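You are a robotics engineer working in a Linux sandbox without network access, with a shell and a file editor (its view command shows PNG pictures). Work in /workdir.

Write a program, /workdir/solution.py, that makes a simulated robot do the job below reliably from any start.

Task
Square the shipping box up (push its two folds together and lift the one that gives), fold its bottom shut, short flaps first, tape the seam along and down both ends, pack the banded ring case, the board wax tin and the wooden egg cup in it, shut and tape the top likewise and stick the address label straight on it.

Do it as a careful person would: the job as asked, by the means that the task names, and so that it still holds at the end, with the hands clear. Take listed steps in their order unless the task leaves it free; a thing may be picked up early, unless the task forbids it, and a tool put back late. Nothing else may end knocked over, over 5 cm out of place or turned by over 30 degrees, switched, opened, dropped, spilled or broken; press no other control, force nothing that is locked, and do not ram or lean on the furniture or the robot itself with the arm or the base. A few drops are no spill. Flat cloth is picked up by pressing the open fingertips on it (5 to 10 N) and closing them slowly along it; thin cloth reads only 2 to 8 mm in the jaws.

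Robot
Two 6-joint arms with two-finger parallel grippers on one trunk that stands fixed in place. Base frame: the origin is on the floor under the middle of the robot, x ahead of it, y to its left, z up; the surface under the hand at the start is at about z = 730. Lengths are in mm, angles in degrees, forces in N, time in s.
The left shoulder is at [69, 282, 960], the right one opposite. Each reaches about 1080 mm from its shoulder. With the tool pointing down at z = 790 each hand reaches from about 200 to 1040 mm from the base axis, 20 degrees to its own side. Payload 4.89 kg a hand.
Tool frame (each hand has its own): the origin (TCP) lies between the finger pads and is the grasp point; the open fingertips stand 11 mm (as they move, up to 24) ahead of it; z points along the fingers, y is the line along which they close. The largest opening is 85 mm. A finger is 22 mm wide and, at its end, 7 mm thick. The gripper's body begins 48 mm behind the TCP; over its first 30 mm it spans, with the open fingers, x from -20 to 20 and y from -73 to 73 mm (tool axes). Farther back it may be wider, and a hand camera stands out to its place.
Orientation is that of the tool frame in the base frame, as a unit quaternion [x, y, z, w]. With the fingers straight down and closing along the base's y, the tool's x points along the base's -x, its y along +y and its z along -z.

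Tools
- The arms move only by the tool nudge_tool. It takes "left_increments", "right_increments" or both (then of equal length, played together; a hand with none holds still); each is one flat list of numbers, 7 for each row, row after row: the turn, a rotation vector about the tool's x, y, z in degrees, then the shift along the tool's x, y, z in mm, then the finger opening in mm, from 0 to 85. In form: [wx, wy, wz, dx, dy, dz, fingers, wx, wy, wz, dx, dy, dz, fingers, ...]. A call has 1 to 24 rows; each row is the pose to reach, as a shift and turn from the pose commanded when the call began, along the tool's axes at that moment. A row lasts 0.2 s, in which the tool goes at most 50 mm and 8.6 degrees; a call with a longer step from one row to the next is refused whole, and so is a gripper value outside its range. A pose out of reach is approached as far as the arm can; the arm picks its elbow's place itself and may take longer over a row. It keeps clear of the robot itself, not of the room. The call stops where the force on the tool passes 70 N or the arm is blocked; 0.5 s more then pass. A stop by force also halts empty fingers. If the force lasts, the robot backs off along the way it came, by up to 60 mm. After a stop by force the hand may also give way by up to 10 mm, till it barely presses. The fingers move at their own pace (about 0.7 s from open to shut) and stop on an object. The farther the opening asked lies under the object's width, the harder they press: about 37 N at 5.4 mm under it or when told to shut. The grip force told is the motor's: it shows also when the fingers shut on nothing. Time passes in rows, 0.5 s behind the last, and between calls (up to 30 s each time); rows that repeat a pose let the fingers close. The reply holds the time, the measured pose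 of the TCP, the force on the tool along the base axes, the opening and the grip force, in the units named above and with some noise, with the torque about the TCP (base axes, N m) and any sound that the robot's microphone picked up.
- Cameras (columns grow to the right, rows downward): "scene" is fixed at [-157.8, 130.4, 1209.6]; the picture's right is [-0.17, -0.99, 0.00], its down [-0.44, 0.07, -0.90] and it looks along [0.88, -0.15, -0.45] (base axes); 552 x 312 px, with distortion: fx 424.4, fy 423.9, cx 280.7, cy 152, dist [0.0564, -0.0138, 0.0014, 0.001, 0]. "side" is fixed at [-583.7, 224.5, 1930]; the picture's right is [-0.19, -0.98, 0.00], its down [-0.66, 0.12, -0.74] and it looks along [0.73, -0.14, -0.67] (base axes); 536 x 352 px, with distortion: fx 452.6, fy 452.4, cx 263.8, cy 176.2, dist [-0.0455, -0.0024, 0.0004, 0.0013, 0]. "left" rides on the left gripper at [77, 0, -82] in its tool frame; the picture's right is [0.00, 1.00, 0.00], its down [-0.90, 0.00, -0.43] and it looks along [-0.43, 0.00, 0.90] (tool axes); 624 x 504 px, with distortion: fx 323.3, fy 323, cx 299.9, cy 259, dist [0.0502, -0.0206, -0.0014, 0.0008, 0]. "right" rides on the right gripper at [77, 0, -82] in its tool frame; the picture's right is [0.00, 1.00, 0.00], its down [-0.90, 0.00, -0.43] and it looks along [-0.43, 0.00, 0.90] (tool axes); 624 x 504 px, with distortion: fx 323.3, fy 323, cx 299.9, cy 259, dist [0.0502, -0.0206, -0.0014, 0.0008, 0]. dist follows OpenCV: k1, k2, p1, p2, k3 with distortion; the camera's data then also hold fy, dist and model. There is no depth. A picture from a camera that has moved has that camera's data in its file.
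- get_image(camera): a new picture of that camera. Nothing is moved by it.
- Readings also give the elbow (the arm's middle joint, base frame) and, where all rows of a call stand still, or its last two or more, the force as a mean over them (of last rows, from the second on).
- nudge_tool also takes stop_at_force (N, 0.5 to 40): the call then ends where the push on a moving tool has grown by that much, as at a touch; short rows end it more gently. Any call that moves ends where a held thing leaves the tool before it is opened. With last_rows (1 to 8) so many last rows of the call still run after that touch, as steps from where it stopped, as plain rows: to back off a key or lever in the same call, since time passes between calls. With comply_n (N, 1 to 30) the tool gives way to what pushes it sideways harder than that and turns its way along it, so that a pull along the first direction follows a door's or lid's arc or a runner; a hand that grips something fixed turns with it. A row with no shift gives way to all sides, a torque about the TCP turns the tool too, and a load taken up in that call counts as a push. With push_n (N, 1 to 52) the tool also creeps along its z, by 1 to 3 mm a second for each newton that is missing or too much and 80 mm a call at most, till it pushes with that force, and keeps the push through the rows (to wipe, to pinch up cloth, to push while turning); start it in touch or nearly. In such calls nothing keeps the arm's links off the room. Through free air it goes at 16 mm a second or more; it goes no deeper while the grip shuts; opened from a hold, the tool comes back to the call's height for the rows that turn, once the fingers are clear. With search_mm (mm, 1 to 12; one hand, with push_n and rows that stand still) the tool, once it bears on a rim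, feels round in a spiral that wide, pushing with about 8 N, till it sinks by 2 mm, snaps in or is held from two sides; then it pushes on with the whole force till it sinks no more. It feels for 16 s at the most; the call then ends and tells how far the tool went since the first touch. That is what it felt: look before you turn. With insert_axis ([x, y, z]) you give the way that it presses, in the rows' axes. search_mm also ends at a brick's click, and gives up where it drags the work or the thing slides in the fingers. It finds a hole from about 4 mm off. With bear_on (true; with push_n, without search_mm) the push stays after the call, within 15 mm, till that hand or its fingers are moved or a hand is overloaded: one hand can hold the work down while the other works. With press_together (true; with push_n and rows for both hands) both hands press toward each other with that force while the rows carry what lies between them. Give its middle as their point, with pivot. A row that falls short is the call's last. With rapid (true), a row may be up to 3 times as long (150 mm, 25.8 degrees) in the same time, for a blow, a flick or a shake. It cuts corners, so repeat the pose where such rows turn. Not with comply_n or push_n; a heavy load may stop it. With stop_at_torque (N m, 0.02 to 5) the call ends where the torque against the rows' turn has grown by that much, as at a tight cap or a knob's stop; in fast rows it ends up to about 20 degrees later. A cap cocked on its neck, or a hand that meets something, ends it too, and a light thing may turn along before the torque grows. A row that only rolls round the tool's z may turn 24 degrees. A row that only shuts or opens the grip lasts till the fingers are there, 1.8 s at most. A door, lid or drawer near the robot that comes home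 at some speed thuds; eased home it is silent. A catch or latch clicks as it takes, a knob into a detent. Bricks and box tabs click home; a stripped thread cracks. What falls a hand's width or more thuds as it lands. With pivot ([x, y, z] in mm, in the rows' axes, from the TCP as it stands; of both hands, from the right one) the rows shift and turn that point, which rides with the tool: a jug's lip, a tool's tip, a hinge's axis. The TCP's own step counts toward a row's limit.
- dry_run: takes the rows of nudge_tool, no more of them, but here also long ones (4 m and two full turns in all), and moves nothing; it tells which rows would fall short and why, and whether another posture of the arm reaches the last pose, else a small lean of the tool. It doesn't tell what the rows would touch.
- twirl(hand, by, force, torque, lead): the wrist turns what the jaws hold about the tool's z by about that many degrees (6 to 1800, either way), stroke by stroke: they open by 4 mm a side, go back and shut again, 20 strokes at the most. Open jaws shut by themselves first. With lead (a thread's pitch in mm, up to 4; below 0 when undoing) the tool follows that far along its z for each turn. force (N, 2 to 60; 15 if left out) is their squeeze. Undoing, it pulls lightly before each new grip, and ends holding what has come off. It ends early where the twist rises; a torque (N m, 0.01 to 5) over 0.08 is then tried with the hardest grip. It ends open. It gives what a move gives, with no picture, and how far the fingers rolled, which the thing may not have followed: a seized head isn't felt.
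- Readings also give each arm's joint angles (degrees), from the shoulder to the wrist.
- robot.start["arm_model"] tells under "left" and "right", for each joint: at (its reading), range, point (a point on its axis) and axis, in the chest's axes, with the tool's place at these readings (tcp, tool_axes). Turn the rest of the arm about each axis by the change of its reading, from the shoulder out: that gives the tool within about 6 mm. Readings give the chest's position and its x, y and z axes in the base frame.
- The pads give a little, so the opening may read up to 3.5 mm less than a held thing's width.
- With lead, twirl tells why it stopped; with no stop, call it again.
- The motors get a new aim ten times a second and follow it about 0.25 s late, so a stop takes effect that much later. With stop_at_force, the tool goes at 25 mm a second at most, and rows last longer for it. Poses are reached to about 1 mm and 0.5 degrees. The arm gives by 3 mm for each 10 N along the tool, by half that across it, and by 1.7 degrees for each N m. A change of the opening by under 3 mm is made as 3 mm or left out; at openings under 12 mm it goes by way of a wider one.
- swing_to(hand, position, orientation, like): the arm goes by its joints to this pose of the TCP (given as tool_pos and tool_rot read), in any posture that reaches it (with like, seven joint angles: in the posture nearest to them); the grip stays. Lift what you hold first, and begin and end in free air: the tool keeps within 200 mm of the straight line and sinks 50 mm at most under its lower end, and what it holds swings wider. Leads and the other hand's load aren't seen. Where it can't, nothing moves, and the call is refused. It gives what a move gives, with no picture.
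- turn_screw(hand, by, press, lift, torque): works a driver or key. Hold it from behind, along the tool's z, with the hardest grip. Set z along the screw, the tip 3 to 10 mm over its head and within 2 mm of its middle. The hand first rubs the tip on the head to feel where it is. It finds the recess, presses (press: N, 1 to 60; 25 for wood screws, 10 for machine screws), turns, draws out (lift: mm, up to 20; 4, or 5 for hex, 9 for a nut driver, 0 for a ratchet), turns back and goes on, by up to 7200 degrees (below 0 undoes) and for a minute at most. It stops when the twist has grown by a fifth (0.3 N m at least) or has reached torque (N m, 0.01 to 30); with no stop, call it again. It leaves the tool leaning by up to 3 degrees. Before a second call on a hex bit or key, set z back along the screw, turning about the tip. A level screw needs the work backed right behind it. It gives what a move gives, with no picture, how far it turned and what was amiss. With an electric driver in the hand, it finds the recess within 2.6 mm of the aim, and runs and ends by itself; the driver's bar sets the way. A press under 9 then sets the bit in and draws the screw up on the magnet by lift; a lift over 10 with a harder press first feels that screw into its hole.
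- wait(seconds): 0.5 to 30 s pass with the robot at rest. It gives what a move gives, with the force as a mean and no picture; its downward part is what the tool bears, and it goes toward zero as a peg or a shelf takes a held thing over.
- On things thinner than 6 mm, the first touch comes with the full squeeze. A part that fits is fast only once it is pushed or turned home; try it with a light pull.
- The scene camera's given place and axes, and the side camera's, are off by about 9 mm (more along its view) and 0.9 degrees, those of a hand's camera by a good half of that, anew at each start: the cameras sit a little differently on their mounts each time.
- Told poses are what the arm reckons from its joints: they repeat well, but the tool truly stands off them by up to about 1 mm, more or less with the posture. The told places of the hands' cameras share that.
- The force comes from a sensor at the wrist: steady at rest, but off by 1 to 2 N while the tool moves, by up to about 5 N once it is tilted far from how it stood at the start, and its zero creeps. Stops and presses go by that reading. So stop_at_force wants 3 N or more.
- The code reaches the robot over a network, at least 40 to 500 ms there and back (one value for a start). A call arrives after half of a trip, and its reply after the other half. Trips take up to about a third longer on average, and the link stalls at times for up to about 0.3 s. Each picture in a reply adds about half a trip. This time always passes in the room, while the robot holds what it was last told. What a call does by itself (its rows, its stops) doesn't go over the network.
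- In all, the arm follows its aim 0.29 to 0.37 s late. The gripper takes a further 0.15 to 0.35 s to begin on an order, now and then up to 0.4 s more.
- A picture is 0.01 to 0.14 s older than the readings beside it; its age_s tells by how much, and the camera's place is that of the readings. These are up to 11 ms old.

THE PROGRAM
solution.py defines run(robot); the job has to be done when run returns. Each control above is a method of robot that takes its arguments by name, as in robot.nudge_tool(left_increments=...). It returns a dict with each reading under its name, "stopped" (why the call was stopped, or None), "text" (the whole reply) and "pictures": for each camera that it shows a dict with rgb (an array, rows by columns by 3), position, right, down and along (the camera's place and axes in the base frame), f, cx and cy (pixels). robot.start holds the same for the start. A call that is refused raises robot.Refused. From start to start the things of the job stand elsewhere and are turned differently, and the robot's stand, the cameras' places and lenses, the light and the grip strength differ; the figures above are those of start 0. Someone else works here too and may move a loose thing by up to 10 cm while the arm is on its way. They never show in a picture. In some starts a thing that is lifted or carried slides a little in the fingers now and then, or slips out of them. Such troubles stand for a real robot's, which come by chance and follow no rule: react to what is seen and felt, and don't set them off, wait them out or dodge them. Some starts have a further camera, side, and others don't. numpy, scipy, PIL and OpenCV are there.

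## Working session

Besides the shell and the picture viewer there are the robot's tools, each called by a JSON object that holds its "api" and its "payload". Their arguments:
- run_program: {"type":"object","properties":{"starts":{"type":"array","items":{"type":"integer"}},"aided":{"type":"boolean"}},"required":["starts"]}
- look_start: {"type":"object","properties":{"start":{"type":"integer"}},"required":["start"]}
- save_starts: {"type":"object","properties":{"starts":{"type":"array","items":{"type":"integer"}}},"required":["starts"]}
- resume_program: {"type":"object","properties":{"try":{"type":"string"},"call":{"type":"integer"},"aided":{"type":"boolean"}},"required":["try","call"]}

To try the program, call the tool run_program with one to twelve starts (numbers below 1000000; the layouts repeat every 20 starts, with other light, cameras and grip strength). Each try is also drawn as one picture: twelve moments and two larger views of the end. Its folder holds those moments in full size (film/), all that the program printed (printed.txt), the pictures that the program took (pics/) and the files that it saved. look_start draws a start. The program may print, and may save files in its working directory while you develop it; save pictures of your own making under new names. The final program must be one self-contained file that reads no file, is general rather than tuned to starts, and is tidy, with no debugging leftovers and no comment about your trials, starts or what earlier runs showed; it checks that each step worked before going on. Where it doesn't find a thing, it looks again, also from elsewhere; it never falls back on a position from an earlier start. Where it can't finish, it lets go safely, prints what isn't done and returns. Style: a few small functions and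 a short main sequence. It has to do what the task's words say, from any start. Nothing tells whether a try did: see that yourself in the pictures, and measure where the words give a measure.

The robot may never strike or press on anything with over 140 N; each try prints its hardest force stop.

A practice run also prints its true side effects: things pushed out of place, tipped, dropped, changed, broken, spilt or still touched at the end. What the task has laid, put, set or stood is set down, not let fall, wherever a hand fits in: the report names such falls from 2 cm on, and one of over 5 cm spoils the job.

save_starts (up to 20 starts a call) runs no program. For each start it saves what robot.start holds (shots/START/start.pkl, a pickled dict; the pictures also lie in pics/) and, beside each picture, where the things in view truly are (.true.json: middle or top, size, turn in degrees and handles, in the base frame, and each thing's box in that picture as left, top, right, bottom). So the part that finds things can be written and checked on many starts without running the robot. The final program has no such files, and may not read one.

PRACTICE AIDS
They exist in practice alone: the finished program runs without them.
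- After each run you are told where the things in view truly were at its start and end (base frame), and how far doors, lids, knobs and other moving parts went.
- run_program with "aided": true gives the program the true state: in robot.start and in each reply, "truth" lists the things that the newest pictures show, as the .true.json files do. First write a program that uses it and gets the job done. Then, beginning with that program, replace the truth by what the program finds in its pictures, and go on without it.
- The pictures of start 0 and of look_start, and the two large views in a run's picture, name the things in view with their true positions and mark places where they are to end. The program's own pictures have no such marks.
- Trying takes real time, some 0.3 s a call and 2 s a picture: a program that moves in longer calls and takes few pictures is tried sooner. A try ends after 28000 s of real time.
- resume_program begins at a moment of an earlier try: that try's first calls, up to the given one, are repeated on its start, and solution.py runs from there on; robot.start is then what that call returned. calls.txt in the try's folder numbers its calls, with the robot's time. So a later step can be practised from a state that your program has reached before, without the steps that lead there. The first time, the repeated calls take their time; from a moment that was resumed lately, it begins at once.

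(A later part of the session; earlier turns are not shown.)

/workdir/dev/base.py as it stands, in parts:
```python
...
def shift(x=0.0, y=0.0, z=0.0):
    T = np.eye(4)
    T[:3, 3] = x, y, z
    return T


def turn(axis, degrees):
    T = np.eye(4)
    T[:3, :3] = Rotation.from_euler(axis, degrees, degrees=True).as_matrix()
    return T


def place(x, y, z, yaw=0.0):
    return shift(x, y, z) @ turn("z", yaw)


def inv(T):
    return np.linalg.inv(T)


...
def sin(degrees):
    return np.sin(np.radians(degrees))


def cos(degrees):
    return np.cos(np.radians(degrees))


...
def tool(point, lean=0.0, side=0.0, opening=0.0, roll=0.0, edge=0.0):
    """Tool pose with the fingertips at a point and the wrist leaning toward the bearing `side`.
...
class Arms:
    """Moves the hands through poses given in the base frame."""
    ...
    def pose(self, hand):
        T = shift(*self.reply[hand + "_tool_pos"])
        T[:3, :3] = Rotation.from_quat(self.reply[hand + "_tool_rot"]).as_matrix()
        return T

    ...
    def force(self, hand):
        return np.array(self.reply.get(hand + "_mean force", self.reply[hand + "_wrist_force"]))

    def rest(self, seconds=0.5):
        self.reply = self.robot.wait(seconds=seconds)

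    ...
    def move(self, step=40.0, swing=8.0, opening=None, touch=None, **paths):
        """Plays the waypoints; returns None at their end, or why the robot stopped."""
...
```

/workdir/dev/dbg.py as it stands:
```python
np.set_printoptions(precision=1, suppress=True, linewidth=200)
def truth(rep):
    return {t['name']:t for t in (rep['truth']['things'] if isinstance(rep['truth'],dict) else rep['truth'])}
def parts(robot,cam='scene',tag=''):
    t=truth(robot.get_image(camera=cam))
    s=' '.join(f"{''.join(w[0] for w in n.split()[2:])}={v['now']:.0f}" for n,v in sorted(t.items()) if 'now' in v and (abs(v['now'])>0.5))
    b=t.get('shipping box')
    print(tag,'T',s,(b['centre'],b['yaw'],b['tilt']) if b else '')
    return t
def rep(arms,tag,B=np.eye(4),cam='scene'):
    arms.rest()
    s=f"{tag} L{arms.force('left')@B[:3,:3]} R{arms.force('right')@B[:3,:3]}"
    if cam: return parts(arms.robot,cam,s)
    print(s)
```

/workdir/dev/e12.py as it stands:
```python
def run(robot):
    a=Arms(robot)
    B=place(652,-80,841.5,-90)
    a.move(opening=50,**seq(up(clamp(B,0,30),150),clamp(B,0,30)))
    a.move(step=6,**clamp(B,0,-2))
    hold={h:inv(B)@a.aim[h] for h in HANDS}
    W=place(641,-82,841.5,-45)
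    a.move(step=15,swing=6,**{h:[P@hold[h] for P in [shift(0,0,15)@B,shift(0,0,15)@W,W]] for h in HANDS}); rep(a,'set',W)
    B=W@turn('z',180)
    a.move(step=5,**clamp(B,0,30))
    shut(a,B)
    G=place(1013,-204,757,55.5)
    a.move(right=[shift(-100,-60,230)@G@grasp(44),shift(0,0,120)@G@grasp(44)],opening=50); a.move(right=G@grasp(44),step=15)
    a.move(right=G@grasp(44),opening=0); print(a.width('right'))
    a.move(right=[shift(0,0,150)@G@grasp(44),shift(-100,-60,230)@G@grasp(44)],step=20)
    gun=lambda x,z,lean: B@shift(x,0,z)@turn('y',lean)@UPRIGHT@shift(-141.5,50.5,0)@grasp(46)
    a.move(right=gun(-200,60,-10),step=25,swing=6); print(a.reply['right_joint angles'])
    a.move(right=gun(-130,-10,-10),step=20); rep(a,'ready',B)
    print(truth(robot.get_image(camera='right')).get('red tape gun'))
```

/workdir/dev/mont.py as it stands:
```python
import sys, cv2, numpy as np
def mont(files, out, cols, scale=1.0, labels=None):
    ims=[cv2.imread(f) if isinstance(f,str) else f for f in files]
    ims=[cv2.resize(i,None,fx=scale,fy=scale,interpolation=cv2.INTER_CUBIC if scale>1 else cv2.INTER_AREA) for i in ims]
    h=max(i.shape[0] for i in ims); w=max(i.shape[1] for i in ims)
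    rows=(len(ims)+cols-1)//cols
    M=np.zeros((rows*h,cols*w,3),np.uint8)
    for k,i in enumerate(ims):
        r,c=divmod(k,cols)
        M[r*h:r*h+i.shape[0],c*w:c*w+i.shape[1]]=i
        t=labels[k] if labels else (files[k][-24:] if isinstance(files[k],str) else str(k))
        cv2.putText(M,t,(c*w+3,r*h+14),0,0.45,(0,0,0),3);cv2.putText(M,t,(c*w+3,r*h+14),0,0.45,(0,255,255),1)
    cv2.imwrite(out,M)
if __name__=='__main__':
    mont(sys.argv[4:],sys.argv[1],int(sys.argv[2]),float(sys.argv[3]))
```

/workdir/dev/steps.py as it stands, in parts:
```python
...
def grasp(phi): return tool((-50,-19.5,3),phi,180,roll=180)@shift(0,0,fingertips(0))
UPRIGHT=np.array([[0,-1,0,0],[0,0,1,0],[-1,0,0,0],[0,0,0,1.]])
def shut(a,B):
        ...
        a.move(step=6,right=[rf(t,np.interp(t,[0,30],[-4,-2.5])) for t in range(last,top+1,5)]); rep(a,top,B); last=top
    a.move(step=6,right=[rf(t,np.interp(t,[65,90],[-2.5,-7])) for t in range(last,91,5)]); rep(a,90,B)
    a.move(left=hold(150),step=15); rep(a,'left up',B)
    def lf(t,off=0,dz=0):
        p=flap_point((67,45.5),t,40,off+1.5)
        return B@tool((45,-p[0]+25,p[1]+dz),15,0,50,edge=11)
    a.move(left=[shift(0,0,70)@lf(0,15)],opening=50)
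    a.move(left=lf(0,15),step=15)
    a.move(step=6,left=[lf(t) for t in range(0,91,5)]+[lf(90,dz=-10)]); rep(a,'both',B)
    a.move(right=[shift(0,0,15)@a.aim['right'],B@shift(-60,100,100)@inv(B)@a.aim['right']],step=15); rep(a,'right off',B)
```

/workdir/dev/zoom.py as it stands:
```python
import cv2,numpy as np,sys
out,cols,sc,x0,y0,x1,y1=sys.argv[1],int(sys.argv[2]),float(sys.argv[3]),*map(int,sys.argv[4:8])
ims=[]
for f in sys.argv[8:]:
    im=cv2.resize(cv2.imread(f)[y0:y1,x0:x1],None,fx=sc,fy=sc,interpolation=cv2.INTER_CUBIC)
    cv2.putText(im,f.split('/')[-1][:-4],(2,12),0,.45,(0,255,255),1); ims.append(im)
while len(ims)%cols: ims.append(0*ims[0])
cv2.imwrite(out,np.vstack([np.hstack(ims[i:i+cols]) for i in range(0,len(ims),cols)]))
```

View /workdir/tmp/m.png

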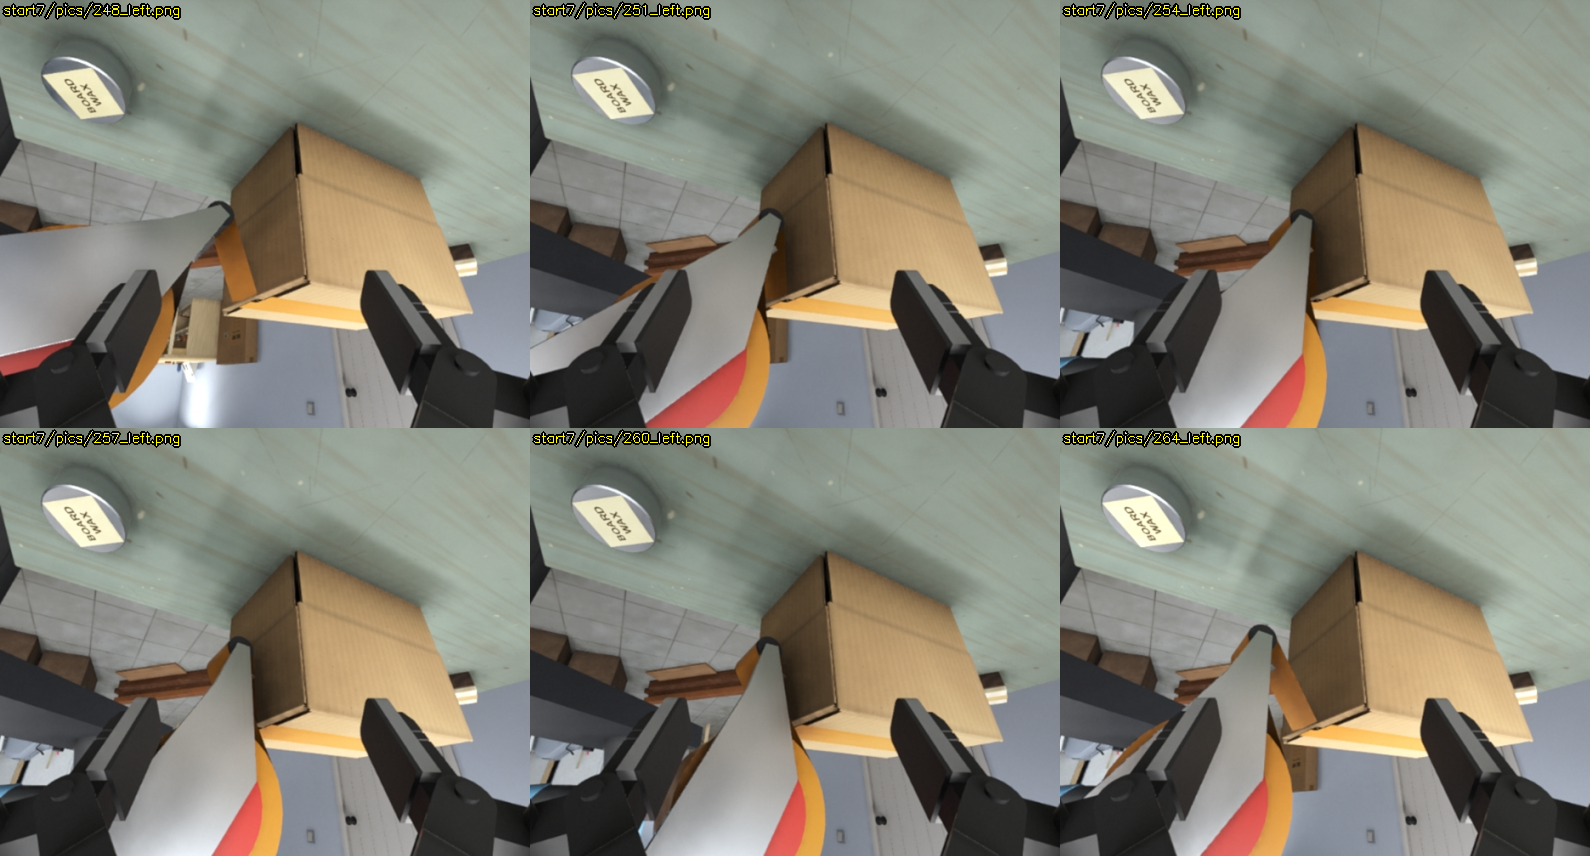

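```bash
cd /workdir; python3 - <<'E'
s=open('dev/steps.py').read()
s=s.replace("return B@tool((45,-p[0]+25,p[1]+dz),15,0,50,edge=11)","return B@tool((41+np.interp(t,[10,65],[0,5]),-p[0]+25,p[1]+dz),15,0,50,edge=11)")
s=s.replace("""    a.move(step=6,left=[lf(t) for t in range(0,91,5)]+[lf(90,dz=-10)]); rep(a,'both',B)""",
"""    r0=a.aim['right']
    a.move(step=6,left=[lf(t) for t in range(0,76,5)],right=[B@shift(np.interp(t,[10,65],[0,-5]))@inv(B)@r0 for t in range(0,76,5)]); rep(a,'shear',B)
    a.move(step=6,left=[lf(t) for t in range(80,91,5)]+[lf(90,dz=-11)]); rep(a,'both',B)""")
s+='''
GRIP=UPRIGHT@shift(-141.5,50.5,0)@grasp(44)
def roller(B,x,z,lean,normal=0,force=0):
    """Tool pose that presses the roller, centred at x, z, on a face whose normal leans by `normal`."""
    F=force*np.array([sin(normal-7),cos(normal-7)])
    along,across=np.array([sin(lean-9),cos(lean-9)]),np.array([cos(lean-9),-sin(lean-9)])
    x,z=np.array([x,z])-0.4*(F@along)*along-1.6*(F@across)*across
    return B@shift(x,-3,z)@turn('y',lean)@GRIP
def tape(a,B):
    def where(): 
        T=inv(B)@a.pose('right')@inv(GRIP); return T[:3,3], round(float(np.degrees(np.arctan2(T[0,2],T[0,0]))),1)
    a.move(right=roller(B,-130,-14,-20),step=15); a.rest(); F0=a.force('right')
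    def R(tag,cam=None):
        a.rest(); F=(a.force('right')-F0)@B[:3,:3]; print(f"{tag} {where()} F{F} L{a.force('left')@B[:3,:3]}")
        if cam: parts(a.robot,cam)
        return F
    a.move(right=roller(B,-110.5,-14,-20,-90,4),step=3); F=R('touch')
    dx=(4+F[0])*1.4
    a.move(right=roller(B,-110.5+dx,-14,-20,-90,7.5),step=3); F=R('press')
    a.move(right=roller(B,-110.5+dx,47,-20,-90,7.5),step=5); R('up')
    a.move(right=[roller(B,-98.5+dx+12*sin(s),47+12*cos(s),5+s*.28,s,9) for s in range(-80,1,10)]+[roller(B,-70,59,8,0,11)],step=4,swing=4); F=R('top','scene')
    dz=(F[2]-11)*.4
    hold=lambda z,x=0: B@tool((x,-56,z),40,-90,85,edge=11)
    on=roller(B,-70,59+dz,8,0,11)
    a.move(left=shift(0,0,10)@a.aim['left'],right=on,step=4)
    a.move(left=[shift(0,0,20)@a.aim['left'],hold(75)],opening=85,step=20)
    a.move(left=[hold(35),hold(35,3)],right=on,step=5); R('held','scene')
    a.move(right=[roller(B,30,59+dz,8,0,11),roller(B,98.5,59+dz,30,0,10)],step=7,swing=4); R('top')
    for s0 in (0,30,60):
        a.move(right=[roller(B,98.5+dx+12*sin(s),47+dz+12*cos(s),30+s*.37,s,8) for s in range(s0+10,s0+31,10)],step=4,swing=4); R('corner')
    a.move(right=roller(B,110.5+dx,33,63,90,8),step=4,swing=4); F=R('down')
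    dx+=(F[0]-8)*.9
    a.move(right=roller(B,110.5+dx,33,63,90,8),step=4,swing=4); F=R('down')
    a.move(right=roller(B,110.5+dx,-14,63,90,8),step=4,swing=4); R('down','scene')
    return dx,hold,R
'''
open('dev/steps.py','w').write(s)
s=open('dev/e12.py').read()
s=s[:s.index("    gun=lambda")]+'''    a.move(right=roller(B,-200,60,-20),step=25,swing=6)
    dx,hold,R=tape(a,B)
    a.move(right=roller(B,135,-14,63),step=4,swing=4); R('away')
    a.move(left=[hold(60),hold(80),B@tool((150,-110,70),35,-60,85)],right=roller(B,135,-14,63),step=10); R('look','left')
'''
open('dev/e19.py','w').write(s)
E
cat dev/base.py dev/dbg.py dev/steps.py dev/e19.py > solution.py
```

```text
(no output)
```

{"api": "resume_program", "payload": {"try": "runs/012_start7", "call": 112, "aided": true}}

```text
start 7: the program ran to its end; ended at 309 s after 101 calls; force stops 0; side effects: parcel gun is still touched; picture: runs/032_start7/film.png
truly, at the start (base frame, mm): shipping box middle [640.0, 17.0, 732.0], turned -60.0 degrees; banded ring case middle [872.0, -371.0, 748.0], turned -71.0 degrees; shipping box inside top [606.0, -3.0, 798.0], turned -60.0 degrees; board wax tin middle [480.0, 115.0, 744.0], turned 84.0 degrees; wooden egg cup middle [539.0, 216.0, 750.0], turned 129.0 degrees; address label middle [680.0, 264.0, 805.0], turned -22.0 degrees; label feeder middle [681.0, 267.0, 767.0], turned -22.0 degrees; shipping box back bottom flap middle [637.0, -135.0, 740.0], turned to 0.0 degrees (shut 90.0, open 0.0); shipping box right bottom flap middle [656.0, -159.0, 734.0], turned to -0.0 degrees (shut 90.0, open 0.0); shipping box left wall middle [625.0, 43.0, 738.0], turned to 2.0 degrees (shut 90.0, open 0.0); shipping box left bottom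 flap middle [560.0, 5.0, 738.0], turned to 0.0 degrees (shut 90.0, open 0.0); shipping box left top flap middle [690.0, 81.0, 738.0], turned to 0.0 degrees (shut 90.0, open 0.0); shipping box back wall middle [705.0, -95.0, 740.0], turned to 178.0 degrees (shut 90.0, open 0.0); shipping box right wall middle [721.0, -122.0, 734.0], turned to 2.0 degrees (shut 90.0, open 0.0); shipping box front bottom flap middle [572.0, -23.0, 732.0], turned to 0.0 degrees (shut 90.0, open 0.0); shipping box front top flap middle [708.0, 57.0, 732.0], turned to 0.0 degrees (shut 90.0, open 0.0)
truly, at the end (base frame, mm): shipping box middle [595.0, -123.0, 841.0], turned -46.0 degrees; banded ring case middle [872.0, -371.0, 748.0], turned -71.0 degrees; shipping box inside top [643.0, -77.0, 881.0], turned -46.0 degrees; board wax tin middle [480.0, 115.0, 744.0], turned 84.0 degrees; wooden egg cup middle [539.0, 216.0, 750.0], turned 129.0 degrees; address label middle [680.0, 264.0, 805.0], turned -22.0 degrees; red tape gun middle [486.0, 91.0, 956.0], turned -54.0 degrees; shipping box left wall middle [578.0, -9.0, 841.0], turned to 87.3 degrees (shut 90.0, open 0.0); shipping box left bottom flap middle [600.0, -34.0, 884.0], turned to 89.4 degrees (shut 90.0, open 0.0); shipping box back bottom flap middle [671.0, -58.0, 889.0], turned to 87.6 degrees (shut 90.0, open 0.0); shipping box back wall middle [695.0, -35.0, 841.0], turned to 92.7 degrees (shut 90.0, open 0.0); shipping box left top flap middle [579.0, -10.0, 767.0], turned to 1.4 degrees (shut 90.0, open 0.0); shipping box front bottom flap middle [611.0, -108.0, 912.0], turned to 41.9 degrees (shut 90.0, open 0.0); shipping box back top flap middle [695.0, -36.0, 763.0], turned to 1.8 degrees (shut 90.0, open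 0.0); label feeder middle [681.0, 267.0, 767.0], turned -22.0 degrees; shipping box right bottom flap middle [690.0, -124.0, 883.0], turned to 89.6 degrees (shut 90.0, open 0.0)
truly, parts that move: shipping box back bottom flap turns from 90 (shut) to 0 (open) degrees: 0 at the start, -1.5 to 90.4 on the way, 87.6 at the end; shipping box right bottom flap turns from 90 (shut) to 0 (open) degrees: -0 at the start, -0 to 112 on the way, 89.6 at the end; shipping box left wall turns from 90 (shut) to 0 (open) degrees: 2 at the start, 2 to 90 on the way, 87.3 at the end; shipping box left bottom flap turns from 90 (shut) to 0 (open) degrees: 0 at the start, 0 to 118.7 on the way, 89.4 at the end; shipping box left top flap turns from 90 (shut) to 0 (open) degrees: 0 at the start, 0 to 1.4 on the way, 1.4 at the end; shipping box back wall turns from 90 (shut) to 0 (open) degrees: 178 at the start, 90 to 178 on the way, 92.7 at the end; shipping box right wall turns from 90 (shut) to 0 (open) degrees: 2 at the start, 2 to 90 on the way, 87.3 at the end; shipping box front bottom flap turns from 90 (shut) to 0 (open) degrees: 0 at the start, -0.8 to 91.2 on the way, 41.9 at the end
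 T bbf=-2 btf=1 bw=93 fbf=63 lbf=119 ltf=1 lw=87 rbf=112 rw=87 ([595.0, -127.0, 841.0], -46.0, 90)
90 L[0.2 2.4 4.3] R[-1.2 -3.4 12.8] T bbf=-2 bw=93 fbf=91 ftf=2 lbf=119 ltf=1 lw=87 rbf=112 rw=87 ([594.0, -128.0, 841.0], -46.0, 90)
left up L[-0.3 -0.2 -0.2] R[-1.  -1.3 15.1] T bbf=-2 btf=-1 bw=93 fbf=90 ftf=2 lbf=96 lw=87 rbf=96 rw=87 ([594.0, -129.0, 841.0], -46.0, 90)
shear L[-3.7 -0.4  7.7] R[ 5.1  1.3 15.3] T bbf=65 bw=93 fbf=90 ftf=2 lbf=90 ltf=1 lw=87 rbf=90 rw=87 ([594.0, -132.0, 841.0], -44.0, 90)
both L[-1.5  1.  17.1] R[ 4.1  0.2 14.7] T bbf=90 bw=93 fbf=90 ftf=2 lbf=90 ltf=1 lw=87 rbf=90 rw=87 ([594.0, -132.0, 841.0], -44.0, 90)
right off L[-0.1  0.8 17.7] R[-1.7 -0.   0.1] T bbf=90 btf=1 bw=93 fbf=90 ftf=1 lbf=90 ltf=1 lw=87 rbf=90 rw=87 ([595.0, -131.0, 841.0], -44.0, 90)
21.8
touch (array([-113.2,   -2.2,  -12.9]), -18.0) F[-6.  -0.  -0.4] L[ 0.6  0.5 17.9]
press (array([-113. ,   -2.4,  -11.7]), -17.6) F[-6.5  0.4 -1.3] L[ 1.1  0.4 18. ]
up (array([-106.3,   -2.4,   52.2]), -19.1) F[-2.5  0.4  0.5] L[ 1.2  0.2 17.9]
top (array([-68.6,  -3.7,  57.4]), 8.3) F[-0.8  0.   7.6] L[ 0.7  0.1 17.5]
 T bbf=90 btf=1 bw=93 fbf=90 lbf=90 ltf=1 lw=87 rbf=90 rw=87 ([595.0, -131.0, 841.0], -44.0, 90)
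STOPPED stopped in row 3 (left hand): the held thing left the tool; the commanded pose is now the measured one
held (array([-69.1,  -4.1,  57.8]), 8.4) F[-0.9  0.5 12.5] L[-2.7  0.9 28. ]
 T bbf=90 btf=2 bw=92 fbf=53 lbf=90 ltf=1 lw=88 rbf=90 rw=88 ([595.0, -123.0, 841.0], -46.0, 90)
top (array([101.6,  -4. ,  53.4]), 30.9) F[-1.  -1.2  6.2] L[ 5.4  1.2 27.5]
corner (array([100.1,  -4.3,  53.5]), 41.7) F[-0.  -1.3  6.6] L[ 4.9  1.3 27.4]
corner (array([100.2,  -3.5,  53. ]), 53.2) F[ 0.4 -0.4  5.8] L[ 4.8  1.1 27.4]
corner (array([100.1,  -3.2,  51.6]), 64.4) F[ 0.4 -0.6  5.7] L[ 4.7  1.1 27.3]
down (array([97.2, -2.1, 45.5]), 65.7) F[ 1.7  0.1 11.8] L[ 4.3  0.9 27. ]
down (array([92.3, -1.6, 45.2]), 65.7) F[ 2.1  0.1 11.1] L[ 4.3  0.8 26.9]
down (array([90.3, -1.3, -0. ]), 66.2) F[ 1.6 -0.3 11.6] L[ 4.3  0.7 26.8]
 T bbf=90 btf=2 bw=93 fbf=29 lbf=92 ltf=1 lw=87 rbf=90 rw=87 ([595.0, -123.0, 841.0], -46.0, 90)
away (array([127.8,  -1.4,  -3.2]), 66.4) F[-1.3 -0.2 10.5] L[ 4.4  0.3 26.9]
STOPPED stopped in row 4 (left hand): the held thing left the tool; the commanded pose is now the measured one
look (array([131.4,  -0.8,  -7.5]), 65.0) F[ 1.1  0.1 11.6] L[0.5 0.6 0.2]
 T bbf=88 btf=2 bw=93 fbf=42 lbf=89 ltf=1 lw=87 rbf=90 ([595.0, -123.0, 841.0], -46.0, 90)
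```

```bash
cd /workdir; cat runs/032_start7/printed.txt | cut -c1-220; python3 dev/mont.py tmp/m.png 2 1.1 $(ls runs/032_start7/pics/*left.png | tail -1) $(ls runs/032_start7/pics/*scene.png | tail -1)
```

```text
set L[-6.7 -0.4  1.3] R[ 7.5 -0.4 -0.8] T bbf=1 bw=90 ftf=1 lbf=1 ltf=1 lw=90 rbf=1 rw=90 ([594.0, -129.0, 842.0], -45.0, 90)
short L[ 1.1  0.6 -0.1] R[-0.3  1.1 -1.6] T bbf=-1 bw=93 fbf=-1 lbf=61 ltf=1 lw=87 rbf=60 rw=87 ([593.0, -127.0, 841.0], -45.0, 90)
clamp L[8.1 0.4 0.8] R[-7.2  0.4 -1.8] T bbf=-1 bw=90 fbf=-1 ftf=1 lbf=60 ltf=1 lw=90 rbf=60 rw=90 ([595.0, -129.0, 842.0], -45.0, 90)
edge L[ 1.2  0.2 -0.3] R[-0.9  0.2  0.4] T bbf=-1 bw=94 fbf=-1 ftf=1 lbf=60 ltf=1 lw=86 rbf=60 rw=86 ([593.0, -127.0, 841.0], -44.0, 90)
[-44.5  67.8 111.6   1. ]
pinned L[ 1.2  0.2 -0.3] R[-0.2  0.8  5.6] T bbf=-1 bw=94 fbf=-1 ftf=1 lbf=60 ltf=1 lw=86 rbf=60 rw=86 ([593.0, -127.0, 841.0], -44.0, 90)
held L[0.9 0.4 5.5] R[-0.4  0.2  5.5] T bbf=-2 bw=93 fbf=-1 ftf=1 lbf=118 ltf=1 lw=87 rbf=111 rw=87 ([595.0, -127.0, 841.0], -46.0, 90)
20 L[ 0.3 -2.1  4.5] R[-0.6  3.1  9.8] T bbf=-2 btf=1 bw=93 fbf=17 lbf=119 ltf=1 lw=87 rbf=112 rw=87 ([596.0, -127.0, 841.0], -46.0, 90)
45 L[ 0.4 -0.5  4.4] R[-1.2  1.4  6.5] T bbf=-2 btf=1 bw=93 fbf=43 lbf=119 ltf=1 lw=87 rbf=112 rw=87 ([595.0, -127.0, 841.0], -46.0, 90)
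65 L[ 0.3 -0.1  4.4] R[-2.  -0.1  7.6] T bbf=-2 btf=1 bw=93 fbf=63 lbf=119 ltf=1 lw=87 rbf=112 rw=87 ([595.0, -127.0, 841.0], -46.0, 90)
90 L[0.2 2.4 4.3] R[-1.2 -3.4 12.8] T bbf=-2 bw=93 fbf=91 ftf=2 lbf=119 ltf=1 lw=87 rbf=112 rw=87 ([594.0, -128.0, 841.0], -46.0, 90)
left up L[-0.3 -0.2 -0.2] R[-1.  -1.3 15.1] T bbf=-2 btf=-1 bw=93 fbf=90 ftf=2 lbf=96 lw=87 rbf=96 rw=87 ([594.0, -129.0, 841.0], -46.0, 90)
shear L[-3.7 -0.4  7.7] R[ 5.1  1.3 15.3] T bbf=65 bw=93 fbf=90 ftf=2 lbf=90 ltf=1 lw=87 rbf=90 rw=87 ([594.0, -132.0, 841.0], -44.0, 90)
both L[-1.5  1.  17.1] R[ 4.1  0.2 14.7] T bbf=90 bw=93 fbf=90 ftf=2 lbf=90 ltf=1 lw=87 rbf=90 rw=87 ([594.0, -132.0, 841.0], -44.0, 90)
right off L[-0.1  0.8 17.7] R[-1.7 -0.   0.1] T bbf=90 btf=1 bw=93 fbf=90 ftf=1 lbf=90 ltf=1 lw=87 rbf=90 rw=87 ([595.0, -131.0, 841.0], -44.0, 90)
21.8
touch (array([-113.2,   -2.2,  -12.9]), -18.0) F[-6.  -0.  -0.4] L[ 0.6  0.5 17.9]
press (array([-113. ,   -2.4,  -11.7]), -17.6) F[-6.5  0.4 -1.3] L[ 1.1  0.4 18. ]
up (array([-106.3,   -2.4,   52.2]), -19.1) F[-2.5  0.4  0.5] L[ 1.2  0.2 17.9]
top (array([-68.6,  -3.7,  57.4]), 8.3) F[-0.8  0.   7.6] L[ 0.7  0.1 17.5]
 T bbf=90 btf=1 bw=93 fbf=90 lbf=90 ltf=1 lw=87 rbf=90 rw=87 ([595.0, -131.0, 841.0], -44.0, 90)
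STOPPED stopped in row 3 (left hand): the held thing left the tool; the commanded pose is now the measured one
held (array([-69.1,  -4.1,  57.8]), 8.4) F[-0.9  0.5 12.5] L[-2.7  0.9 28. ]
 T bbf=90 btf=2 bw=92 fbf=53 lbf=90 ltf=1 lw=88 rbf=90 rw=88 ([595.0, -123.0, 841.0], -46.0, 90)
top (array([101.6,  -4. ,  53.4]), 30.9) F[-1.  -1.2  6.2] L[ 5.4  1.2 27.5]
corner (array([100.1,  -4.3,  53.5]), 41.7) F[-0.  -1.3  6.6] L[ 4.9  1.3 27.4]
corner (array([100.2,  -3.5,  53. ]), 53.2) F[ 0.4 -0.4  5.8] L[ 4.8  1.1 27.4]
corner (array([100.1,  -3.2,  51.6]), 64.4) F[ 0.4 -0.6  5.7] L[ 4.7  1.1 27.3]
down (array([97.2, -2.1, 45.5]), 65.7) F[ 1.7  0.1 11.8] L[ 4.3  0.9 27. ]
down (array([92.3, -1.6, 45.2]), 65.7) F[ 2.1  0.1 11.1] L[ 4.3  0.8 26.9]
down (array([90.3, -1.3, -0. ]), 66.2) F[ 1.6 -0.3 11.6] L[ 4.3  0.7 26.8]
 T bbf=90 btf=2 bw=93 fbf=29 lbf=92 ltf=1 lw=87 rbf=90 rw=87 ([595.0, -123.0, 841.0], -46.0, 90)
away (array([127.8,  -1.4,  -3.2]), 66.4) F[-1.3 -0.2 10.5] L[ 4.4  0.3 26.9]
STOPPED stopped in row 4 (left hand): the held thing left the tool; the commanded pose is now the measured one
look (array([131.4,  -0.8,  -7.5]), 65.0) F[ 1.1  0.1 11.6] L[0.5 0.6 0.2]
 T bbf=88 btf=2 bw=93 fbf=42 lbf=89 ltf=1 lw=87 rbf=90 ([595.0, -123.0, 841.0], -46.0, 90)
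```

View /workdir/tmp/m.png

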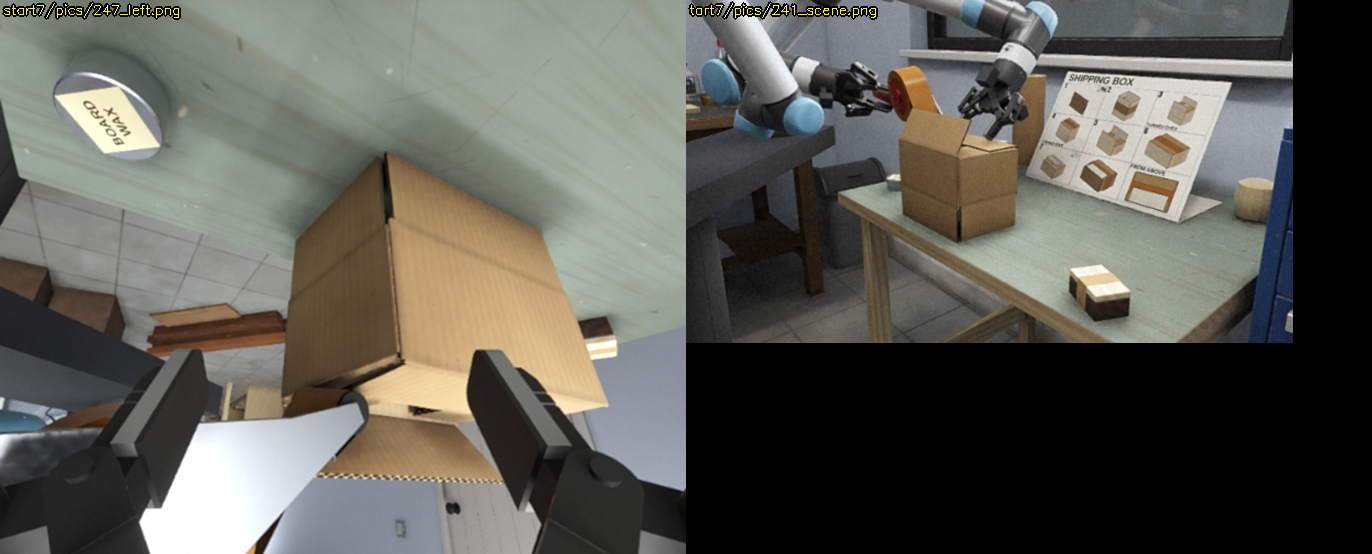

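```bash
cd /workdir; ls runs/032_start7/pics/*scene.png | tail -5; python3 dev/zoom.py tmp/m.png 3 2.2 140 20 380 230 runs/029_start7/pics/234_scene.png $(ls runs/032_start7/pics/*scene.png | tail -4 | head -2); ls runs/032_start7/film; grep -n "" runs/032_start7/calls.txt | sed -n 155,180p | tr '\n' ';'
```

```text
runs/032_start7/pics/194_scene.png
runs/032_start7/pics/197_scene.png
runs/032_start7/pics/219_scene.png
runs/032_start7/pics/224_scene.png
runs/032_start7/pics/241_scene.png
00_134s.png
01_143s.png
02_162s.png
03_171s.png
04_181s.png
05_187s.png
06_197s.png
07_210s.png
08_228s.png
09_254s.png
10_284s.png
11_309s.png
155:155 196.6 s wait;156:156 196.6 s get_image;157:157 199.7 s nudge_tool;158:158 201.4 s nudge_tool;159:159 205.7 s nudge_tool;160:160 206.8 s wait;161:161 206.8 s get_image;162:162 208.6 s nudge_tool;163:163 209.6 s wait;164:164 209.7 s get_image;165:165 212.6 s nudge_tool;166:166 213.6 s wait;167:167 213.7 s get_image;168:168 219.4 s nudge_tool;169:169 220.8 s nudge_tool;170:170 223.1 s nudge_tool;171:171 224.5 s nudge_tool;172:172 228.4 s nudge_tool;173:173 233.9 s nudge_tool;174:174 235.2 s nudge_tool;175:175 237.3 s nudge_tool;176:176 238.3 s wait;177:177 240.8 s nudge_tool;178:178 241.9 s wait;179:179 242.8 s nudge_tool;180:180 243.8 s wait;
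```

View /workdir/tmp/m.png

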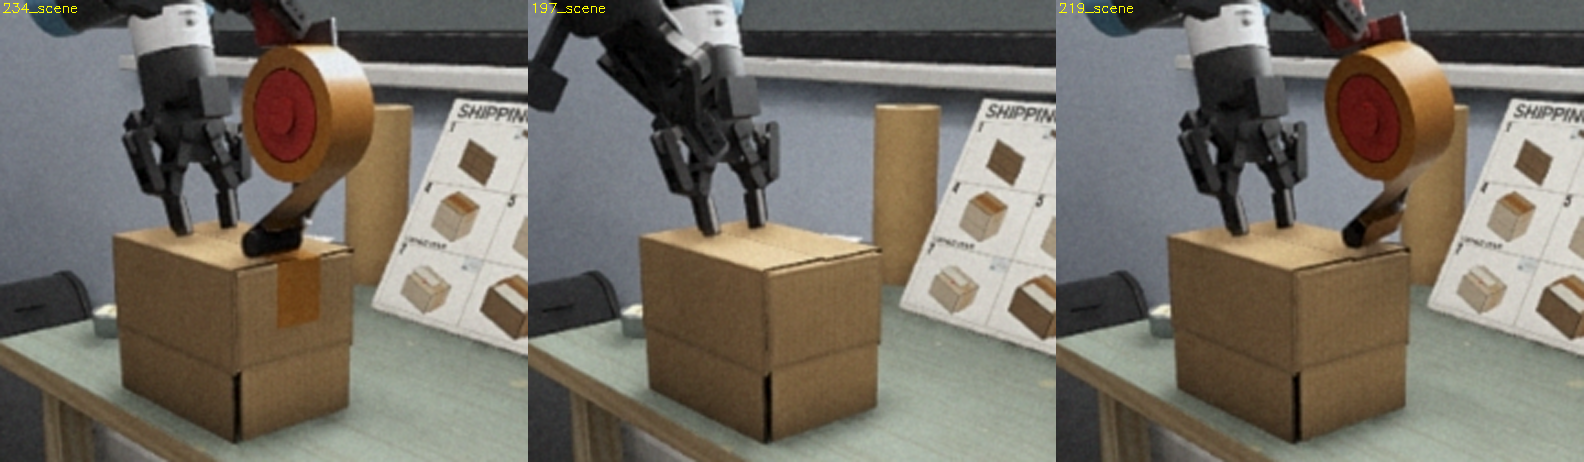

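```bash
cd /workdir; cat > dev/e20.py <<'E'
def run(robot):
    a=Arms(robot)
    B=place(641,-82,841.5,135)
    a.opening['right']=0; a.opening['left']=50
    def P(x,z,lean,normal=0,force=0,yaw=0,roll=0):
        C=B@shift(x,0,z)
        return C@turn('z',yaw)@turn('x',roll)@inv(C)@roller(B,x,z,lean,normal,force)
    def where(): 
        T=inv(B)@a.pose('right')@inv(GRIP); return T[:3,3], round(float(np.degrees(np.arctan2(T[0,2],T[0,0]))),1)
    a.move(right=P(-130,-14,-30),step=15); a.rest(); F0=a.force('right')
    def R(tag,cam=None):
        a.rest(); F=(a.force('right')-F0)@B[:3,:3]; print(f"{tag} {where()} F{F} L{a.force('left')@B[:3,:3]}")
        if cam: robot.get_image(camera=cam)
        return F
    W=-112.4
    for z0,z1,f in ((-25,-8,2),(-8,9,3.2),(9,26,4.5),(26,42,7)):
        a.move(right=P(W,z0,-30,-90,f,-2.7),step=3); a.move(right=P(W,z1,-30,-90,f,-2.7),step=3); R(f)
    a.move(right=[P(W+12+12*sin(s),45+13*cos(s),5+s*.38,s,8,s*.03) for s in range(-90,1,10)]+[P(-70,58.5,8,0,10)],step=4,swing=4); F=R('top','scene')
    hold=lambda z,x=0: B@tool((x,-56,z),40,-90,85,edge=11)
    on=P(-70,58.5,8,0,10)
    a.move(left=shift(0,0,10)@a.aim['left'],right=on,step=4)
    a.move(left=[shift(0,0,20)@a.aim['left'],hold(75)],opening=85,step=20)
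    a.move(left=[hold(35),hold(35,3)],right=on,step=5)
    x=-70
    for f,ro in ((3.5,0),(10,2),(10,-2),(10,4),(10,-4)):
        z=58.5+abs(ro)*.42
        a.move(right=[P(x-2,62,15,roll=ro),P(x-2,z,15,0,f,roll=ro),P(x+26,z,15,0,f,roll=ro)],step=4,swing=4); R((f,ro))
        a.move(right=P(x+26,85,15),step=6); robot.get_image(camera='scene')
        a.move(right=[P(x-5,62,15),P(x-5,58.5,15,0,10),P(x+26,58.5,15,0,10)],step=4,swing=4)
        x+=26
    a.move(right=P(x,85,15),step=6); robot.get_image(camera='scene')
    a.move(right=[P(x-5,62,15),P(x-5,58.5,15,0,10),P(96,58.5,30,0,10)],step=4,swing=4); R('top')
    W=108
    for s0 in (0,30,60):
        a.move(right=[P(W-12+12*sin(s),46.5+12*cos(s),30+s*.37,s,7,-s*.03) for s in range(s0+10,s0+31,10)],step=4,swing=4); R('corner')
    a.move(right=P(W,33,63,90,7,-2.7),step=4,swing=4); F=R('down')
    W+=np.clip(F[0]-7,-5,5)*.9
    a.move(right=P(W,33,63,90,7,-2.7),step=4,swing=4); F=R('down')
    a.move(right=P(W,-14,63,90,7,-2.7),step=4,swing=4); R('down')
    a.move(right=P(135,-14,63),step=4,swing=4); R('away')
    a.move(left=[hold(60),hold(80),B@tool((150,-110,70),35,-60,85)],right=P(135,-14,63),step=10); R('look','left')
E
cat dev/base.py dev/dbg.py dev/steps.py dev/e20.py > solution.py
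```

```text
(no output)
```

{"api": "resume_program", "payload": {"try": "runs/021_start7", "call": 173}}

```text
start 7: the program ran to its end; ended at 376 s after 70 calls; force stops 0; side effects: parcel gun is still touched; picture: runs/033_start7/film.png
truly, at the start (base frame, mm): shipping box middle [640.0, 17.0, 732.0], turned -60.0 degrees; banded ring case middle [872.0, -371.0, 748.0], turned -71.0 degrees; shipping box inside top [606.0, -3.0, 798.0], turned -60.0 degrees; board wax tin middle [480.0, 115.0, 744.0], turned 84.0 degrees; wooden egg cup middle [539.0, 216.0, 750.0], turned 129.0 degrees; address label middle [680.0, 264.0, 805.0], turned -22.0 degrees; label feeder middle [681.0, 267.0, 767.0], turned -22.0 degrees; shipping box back bottom flap middle [637.0, -135.0, 740.0], turned to 0.0 degrees (shut 90.0, open 0.0); shipping box right bottom flap middle [656.0, -159.0, 734.0], turned to -0.0 degrees (shut 90.0, open 0.0); shipping box left wall middle [625.0, 43.0, 738.0], turned to 2.0 degrees (shut 90.0, open 0.0); shipping box left bottom flap middle [560.0, 5.0, 738.0], turned to 0.0 degrees (shut 90.0, open 0.0); shipping box left top flap middle [690.0, 81.0, 738.0], turned to 0.0 degrees (shut 90.0, open 0.0); shipping box back wall middle [705.0, -95.0, 740.0], turned to 178.0 degrees (shut 90.0, open 0.0); shipping box right wall middle [721.0, -122.0, 734.0], turned to 2.0 degrees (shut 90.0, open 0.0); shipping box front bottom flap middle [572.0, -23.0, 732.0], turned to 0.0 degrees (shut 90.0, open 0.0); shipping box front top flap middle [708.0, 57.0, 732.0], turned to 0.0 degrees (shut 90.0, open 0.0)
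truly, at the end (base frame, mm): shipping box middle [595.0, -128.0, 841.0], turned -45.0 degrees; banded ring case middle [872.0, -371.0, 748.0], turned -71.0 degrees; shipping box inside top [642.0, -81.0, 881.0], turned -45.0 degrees; board wax tin middle [480.0, 115.0, 744.0], turned 84.0 degrees; wooden egg cup middle [539.0, 216.0, 750.0], turned 129.0 degrees; address label middle [680.0, 264.0, 805.0], turned -22.0 degrees; red tape gun middle [471.0, 85.0, 933.0], turned -46.0 degrees; shipping box left wall middle [576.0, -14.0, 841.0], turned to 87.1 degrees (shut 90.0, open 0.0); shipping box left bottom flap middle [598.0, -39.0, 883.0], turned to 90.0 degrees (shut 90.0, open 0.0); shipping box back bottom flap middle [670.0, -61.0, 887.0], turned to 90.3 degrees (shut 90.0, open 0.0); shipping box back wall middle [694.0, -38.0, 841.0], turned to 92.9 degrees (shut 90.0, open 0.0); shipping box left top flap middle [576.0, -15.0, 767.0], turned to 1.3 degrees (shut 90.0, open 0.0); shipping box front bottom flap middle [618.0, -104.0, 887.0], turned to 90.3 degrees (shut 90.0, open 0.0); shipping box back top flap middle [693.0, -39.0, 763.0], turned to 1.8 degrees (shut 90.0, open 0.0); label feeder middle [681.0, 267.0, 767.0], turned -22.0 degrees; shipping box right bottom flap middle [690.0, -127.0, 883.0], turned to 90.0 degrees (shut 90.0, open 0.0)
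truly, parts that move: shipping box back bottom flap turns from 90 (shut) to 0 (open) degrees: 0 at the start, 0 to 90.4 on the way, 90.3 at the end; shipping box right bottom flap turns from 90 (shut) to 0 (open) degrees: -0 at the start, -0 to 90 on the way, 90 at the end; shipping box left wall turns from 90 (shut) to 0 (open) degrees: 2 at the start, 2 to 87.1 on the way, 87.1 at the end; shipping box left bottom flap turns from 90 (shut) to 0 (open) degrees: 0 at the start, 0 to 90 on the way, 90 at the end; shipping box left top flap turns from 90 (shut) to 0 (open) degrees: 0 at the start, 0 to 1.4 on the way, 1.3 at the end; shipping box back wall turns from 90 (shut) to 0 (open) degrees: 178 at the start, 92.9 to 178 on the way, 92.9 at the end; shipping box right wall turns from 90 (shut) to 0 (open) degrees: 2 at the start, 2 to 87.1 on the way, 87.1 at the end; shipping box front bottom flap turns from 90 (shut) to 0 (open) degrees: 0 at the start, 0 to 90.4 on the way, 90.3 at the end
2 (array([-114. ,   -2.5,   -8.5]), -29.0) F[-2.8  0.1 -0.6] L[ 3.1  0.2 16.2]
3.2 (array([-114.1,   -3.1,    7.6]), -28.5) F[-3.9 -0.  -0.8] L[ 3.2  0.2 16.2]
4.5 (array([-114. ,   -3.4,   25.2]), -28.2) F[-5.   0.4 -0.5] L[ 3.3  0.2 16.2]
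7 (array([-112.7,   -2.8,   42.6]), -27.8) F[-6.4  0.2  0.1] L[ 3.5  0.1 16.3]
top (array([-69.1,  -3.8,  58.6]), 8.3) F[-1.6 -1.4 11.3] L[ 2.5  0.1 15.8]
STOPPED stopped in row 3 (left hand): the held thing left the tool; the commanded pose is now the measured one
(3.5, 0) (array([-46.3,  -3.1,  58.8]), 16.0) F[-1.3 -0.8  7.9] L[-3.5  1.5 25.4]
(10, 2) (array([-19.1,  -3.3,  58.8]), 16.1) F[-1.  -0.8  8.3] L[-2.9  1.1 25.3]
(10, -2) (array([ 6.6, -3. , 59.5]), 16.3) F[-1.3 -1.  10.6] L[-2.5  0.9 25.2]
(10, 4) (array([32.7, -3.3, 59. ]), 16.1) F[-1.1 -1.   9.4] L[-2.   0.9 25.3]
(10, -4) (array([58.9, -3.4, 59.9]), 16.3) F[-1.9 -0.7 11. ] L[-1.7  0.7 25.3]
top (array([102.7,  -2. ,  51.3]), 29.7) F[ 1.5 -1.2  3. ] L[-1.3  1.  25.4]
corner (array([101.2,  -1.5,  52.3]), 41.2) F[ 0.9 -0.9  1.5] L[-1.1  1.  25.5]
corner (array([102.5,  -2.4,  51.6]), 52.5) F[ 2.2 -1.1  3.8] L[-1.2  0.9 25.3]
corner (array([103.1,  -2.1,  51.3]), 64.1) F[ 6.  -0.7  7.2] L[-1.8  0.8 25. ]
down (array([105.1,  -2.7,  31.9]), 62.3) F[ 6.6 -1.6  1.4] L[-1.6  1.3 25.3]
down (array([105.1,  -2.7,  31.9]), 62.3) F[ 6.5 -1.5  1.3] L[-1.6  1.3 25.3]
down (array([105.3,  -2.6, -15.1]), 62.2) F[ 7.4 -1.3  1.4] L[-1.7  1.3 25.2]
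away (array([132.4,  -1.8, -14.2]), 63.6) F[-0.6 -0.8  0.4] L[-1.   1.3 25.4]
look (array([132.1,  -2.1, -14.4]), 63.6) F[-0.2 -0.9  0.3] L[0.4 0.4 0.2]
```

```bash
cd /workdir; python3 dev/zoom.py tmp/m.png 4 2.6 175 80 325 190 $(ls runs/033_start7/pics/*scene.png | tail -7); python3 - <<'E'
import cv2,glob,numpy as np
a=cv2.imread('tmp/m.png'); b=cv2.imread(sorted(glob.glob('runs/033_start7/pics/*left.png'))[-1])
a[-286:,-390:]=b[130:416,150:540]
cv2.imwrite('tmp/m.png',a)
E
```

```text
(no output)
```

View /workdir/tmp/m.png

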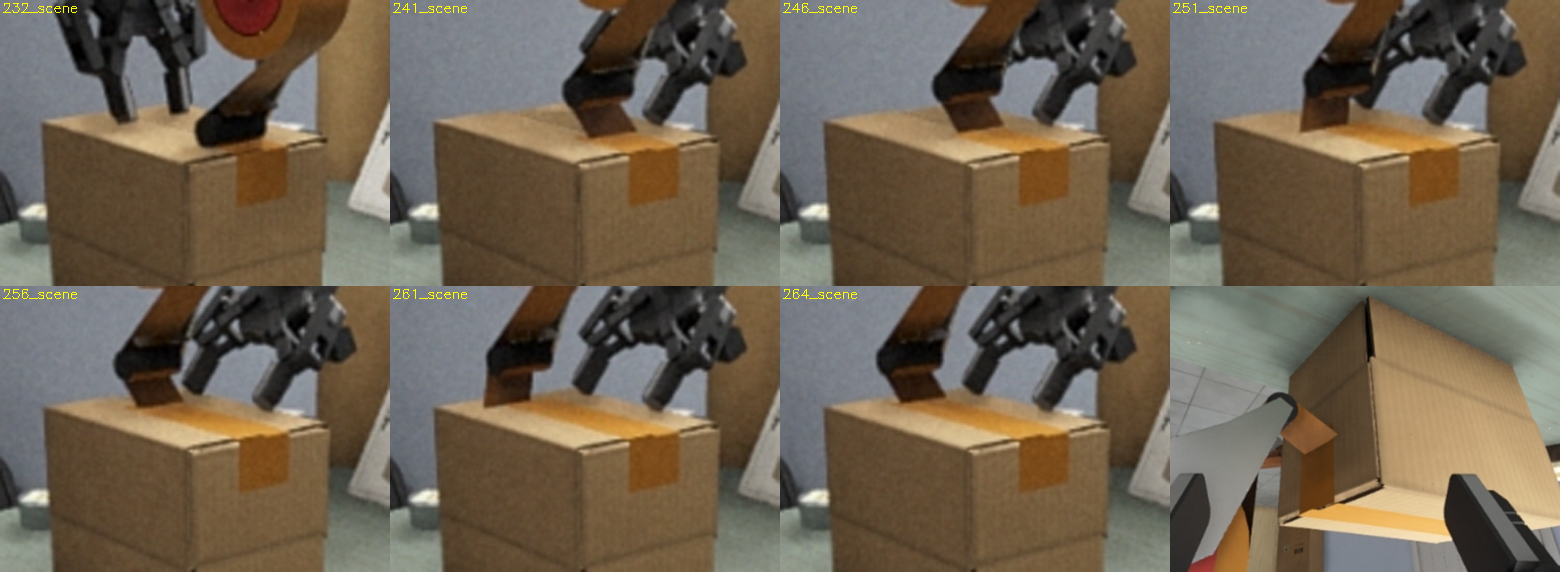

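```bash
cd /workdir; tail -3 runs/033_start7/calls.txt; cat > dev/e21.py <<'E'
def run(robot):
    a=Arms(robot)
    B=place(641,-82,841.5,135)
    a.opening['right']=0
    F0=a.force('right')
    def R(tag,cam=None):
        a.rest(); F=(a.force('right')-F0)@B[:3,:3]; print(f"{tag} F{F} L{a.force('left')@B[:3,:3]}", [l for l in a.reply['text'].splitlines() if 'sound' in l or 'heard' in l])
        if cam: robot.get_image(camera=cam)
    hold=lambda z,x=0: B@tool((x,-56,z),40,-90,85,edge=11)
    look=B@tool((150,-110,70),35,-60,85)
    a.move(left=[hold(80),hold(60)],step=15); a.move(left=[hold(35),hold(35,3)],step=4)
    a.move(right=[roller(B,106,-14,63,90,5),roller(B,106,-30,63,90,5)],step=3); R('on')
    for x,l in ((107,50),(107,42),(109,36),(111,30)):
        a.move(right=roller(B,x,-30,l,90,3),step=3,swing=3); R(l)
    a.move(right=roller(B,135,-30,50),step=4,swing=4)
    a.move(left=[hold(60),hold(80),look],step=10); R('look','left')
    for x in (165,185,195,205,215):
        a.move(right=roller(B,x,-14,50),step=6,swing=4); R(x,'left')
E
cat dev/base.py dev/dbg.py dev/steps.py dev/e21.py > solution.py
```

```text
241 374.9 s nudge_tool
242 376.0 s wait
243 376.1 s get_image
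```

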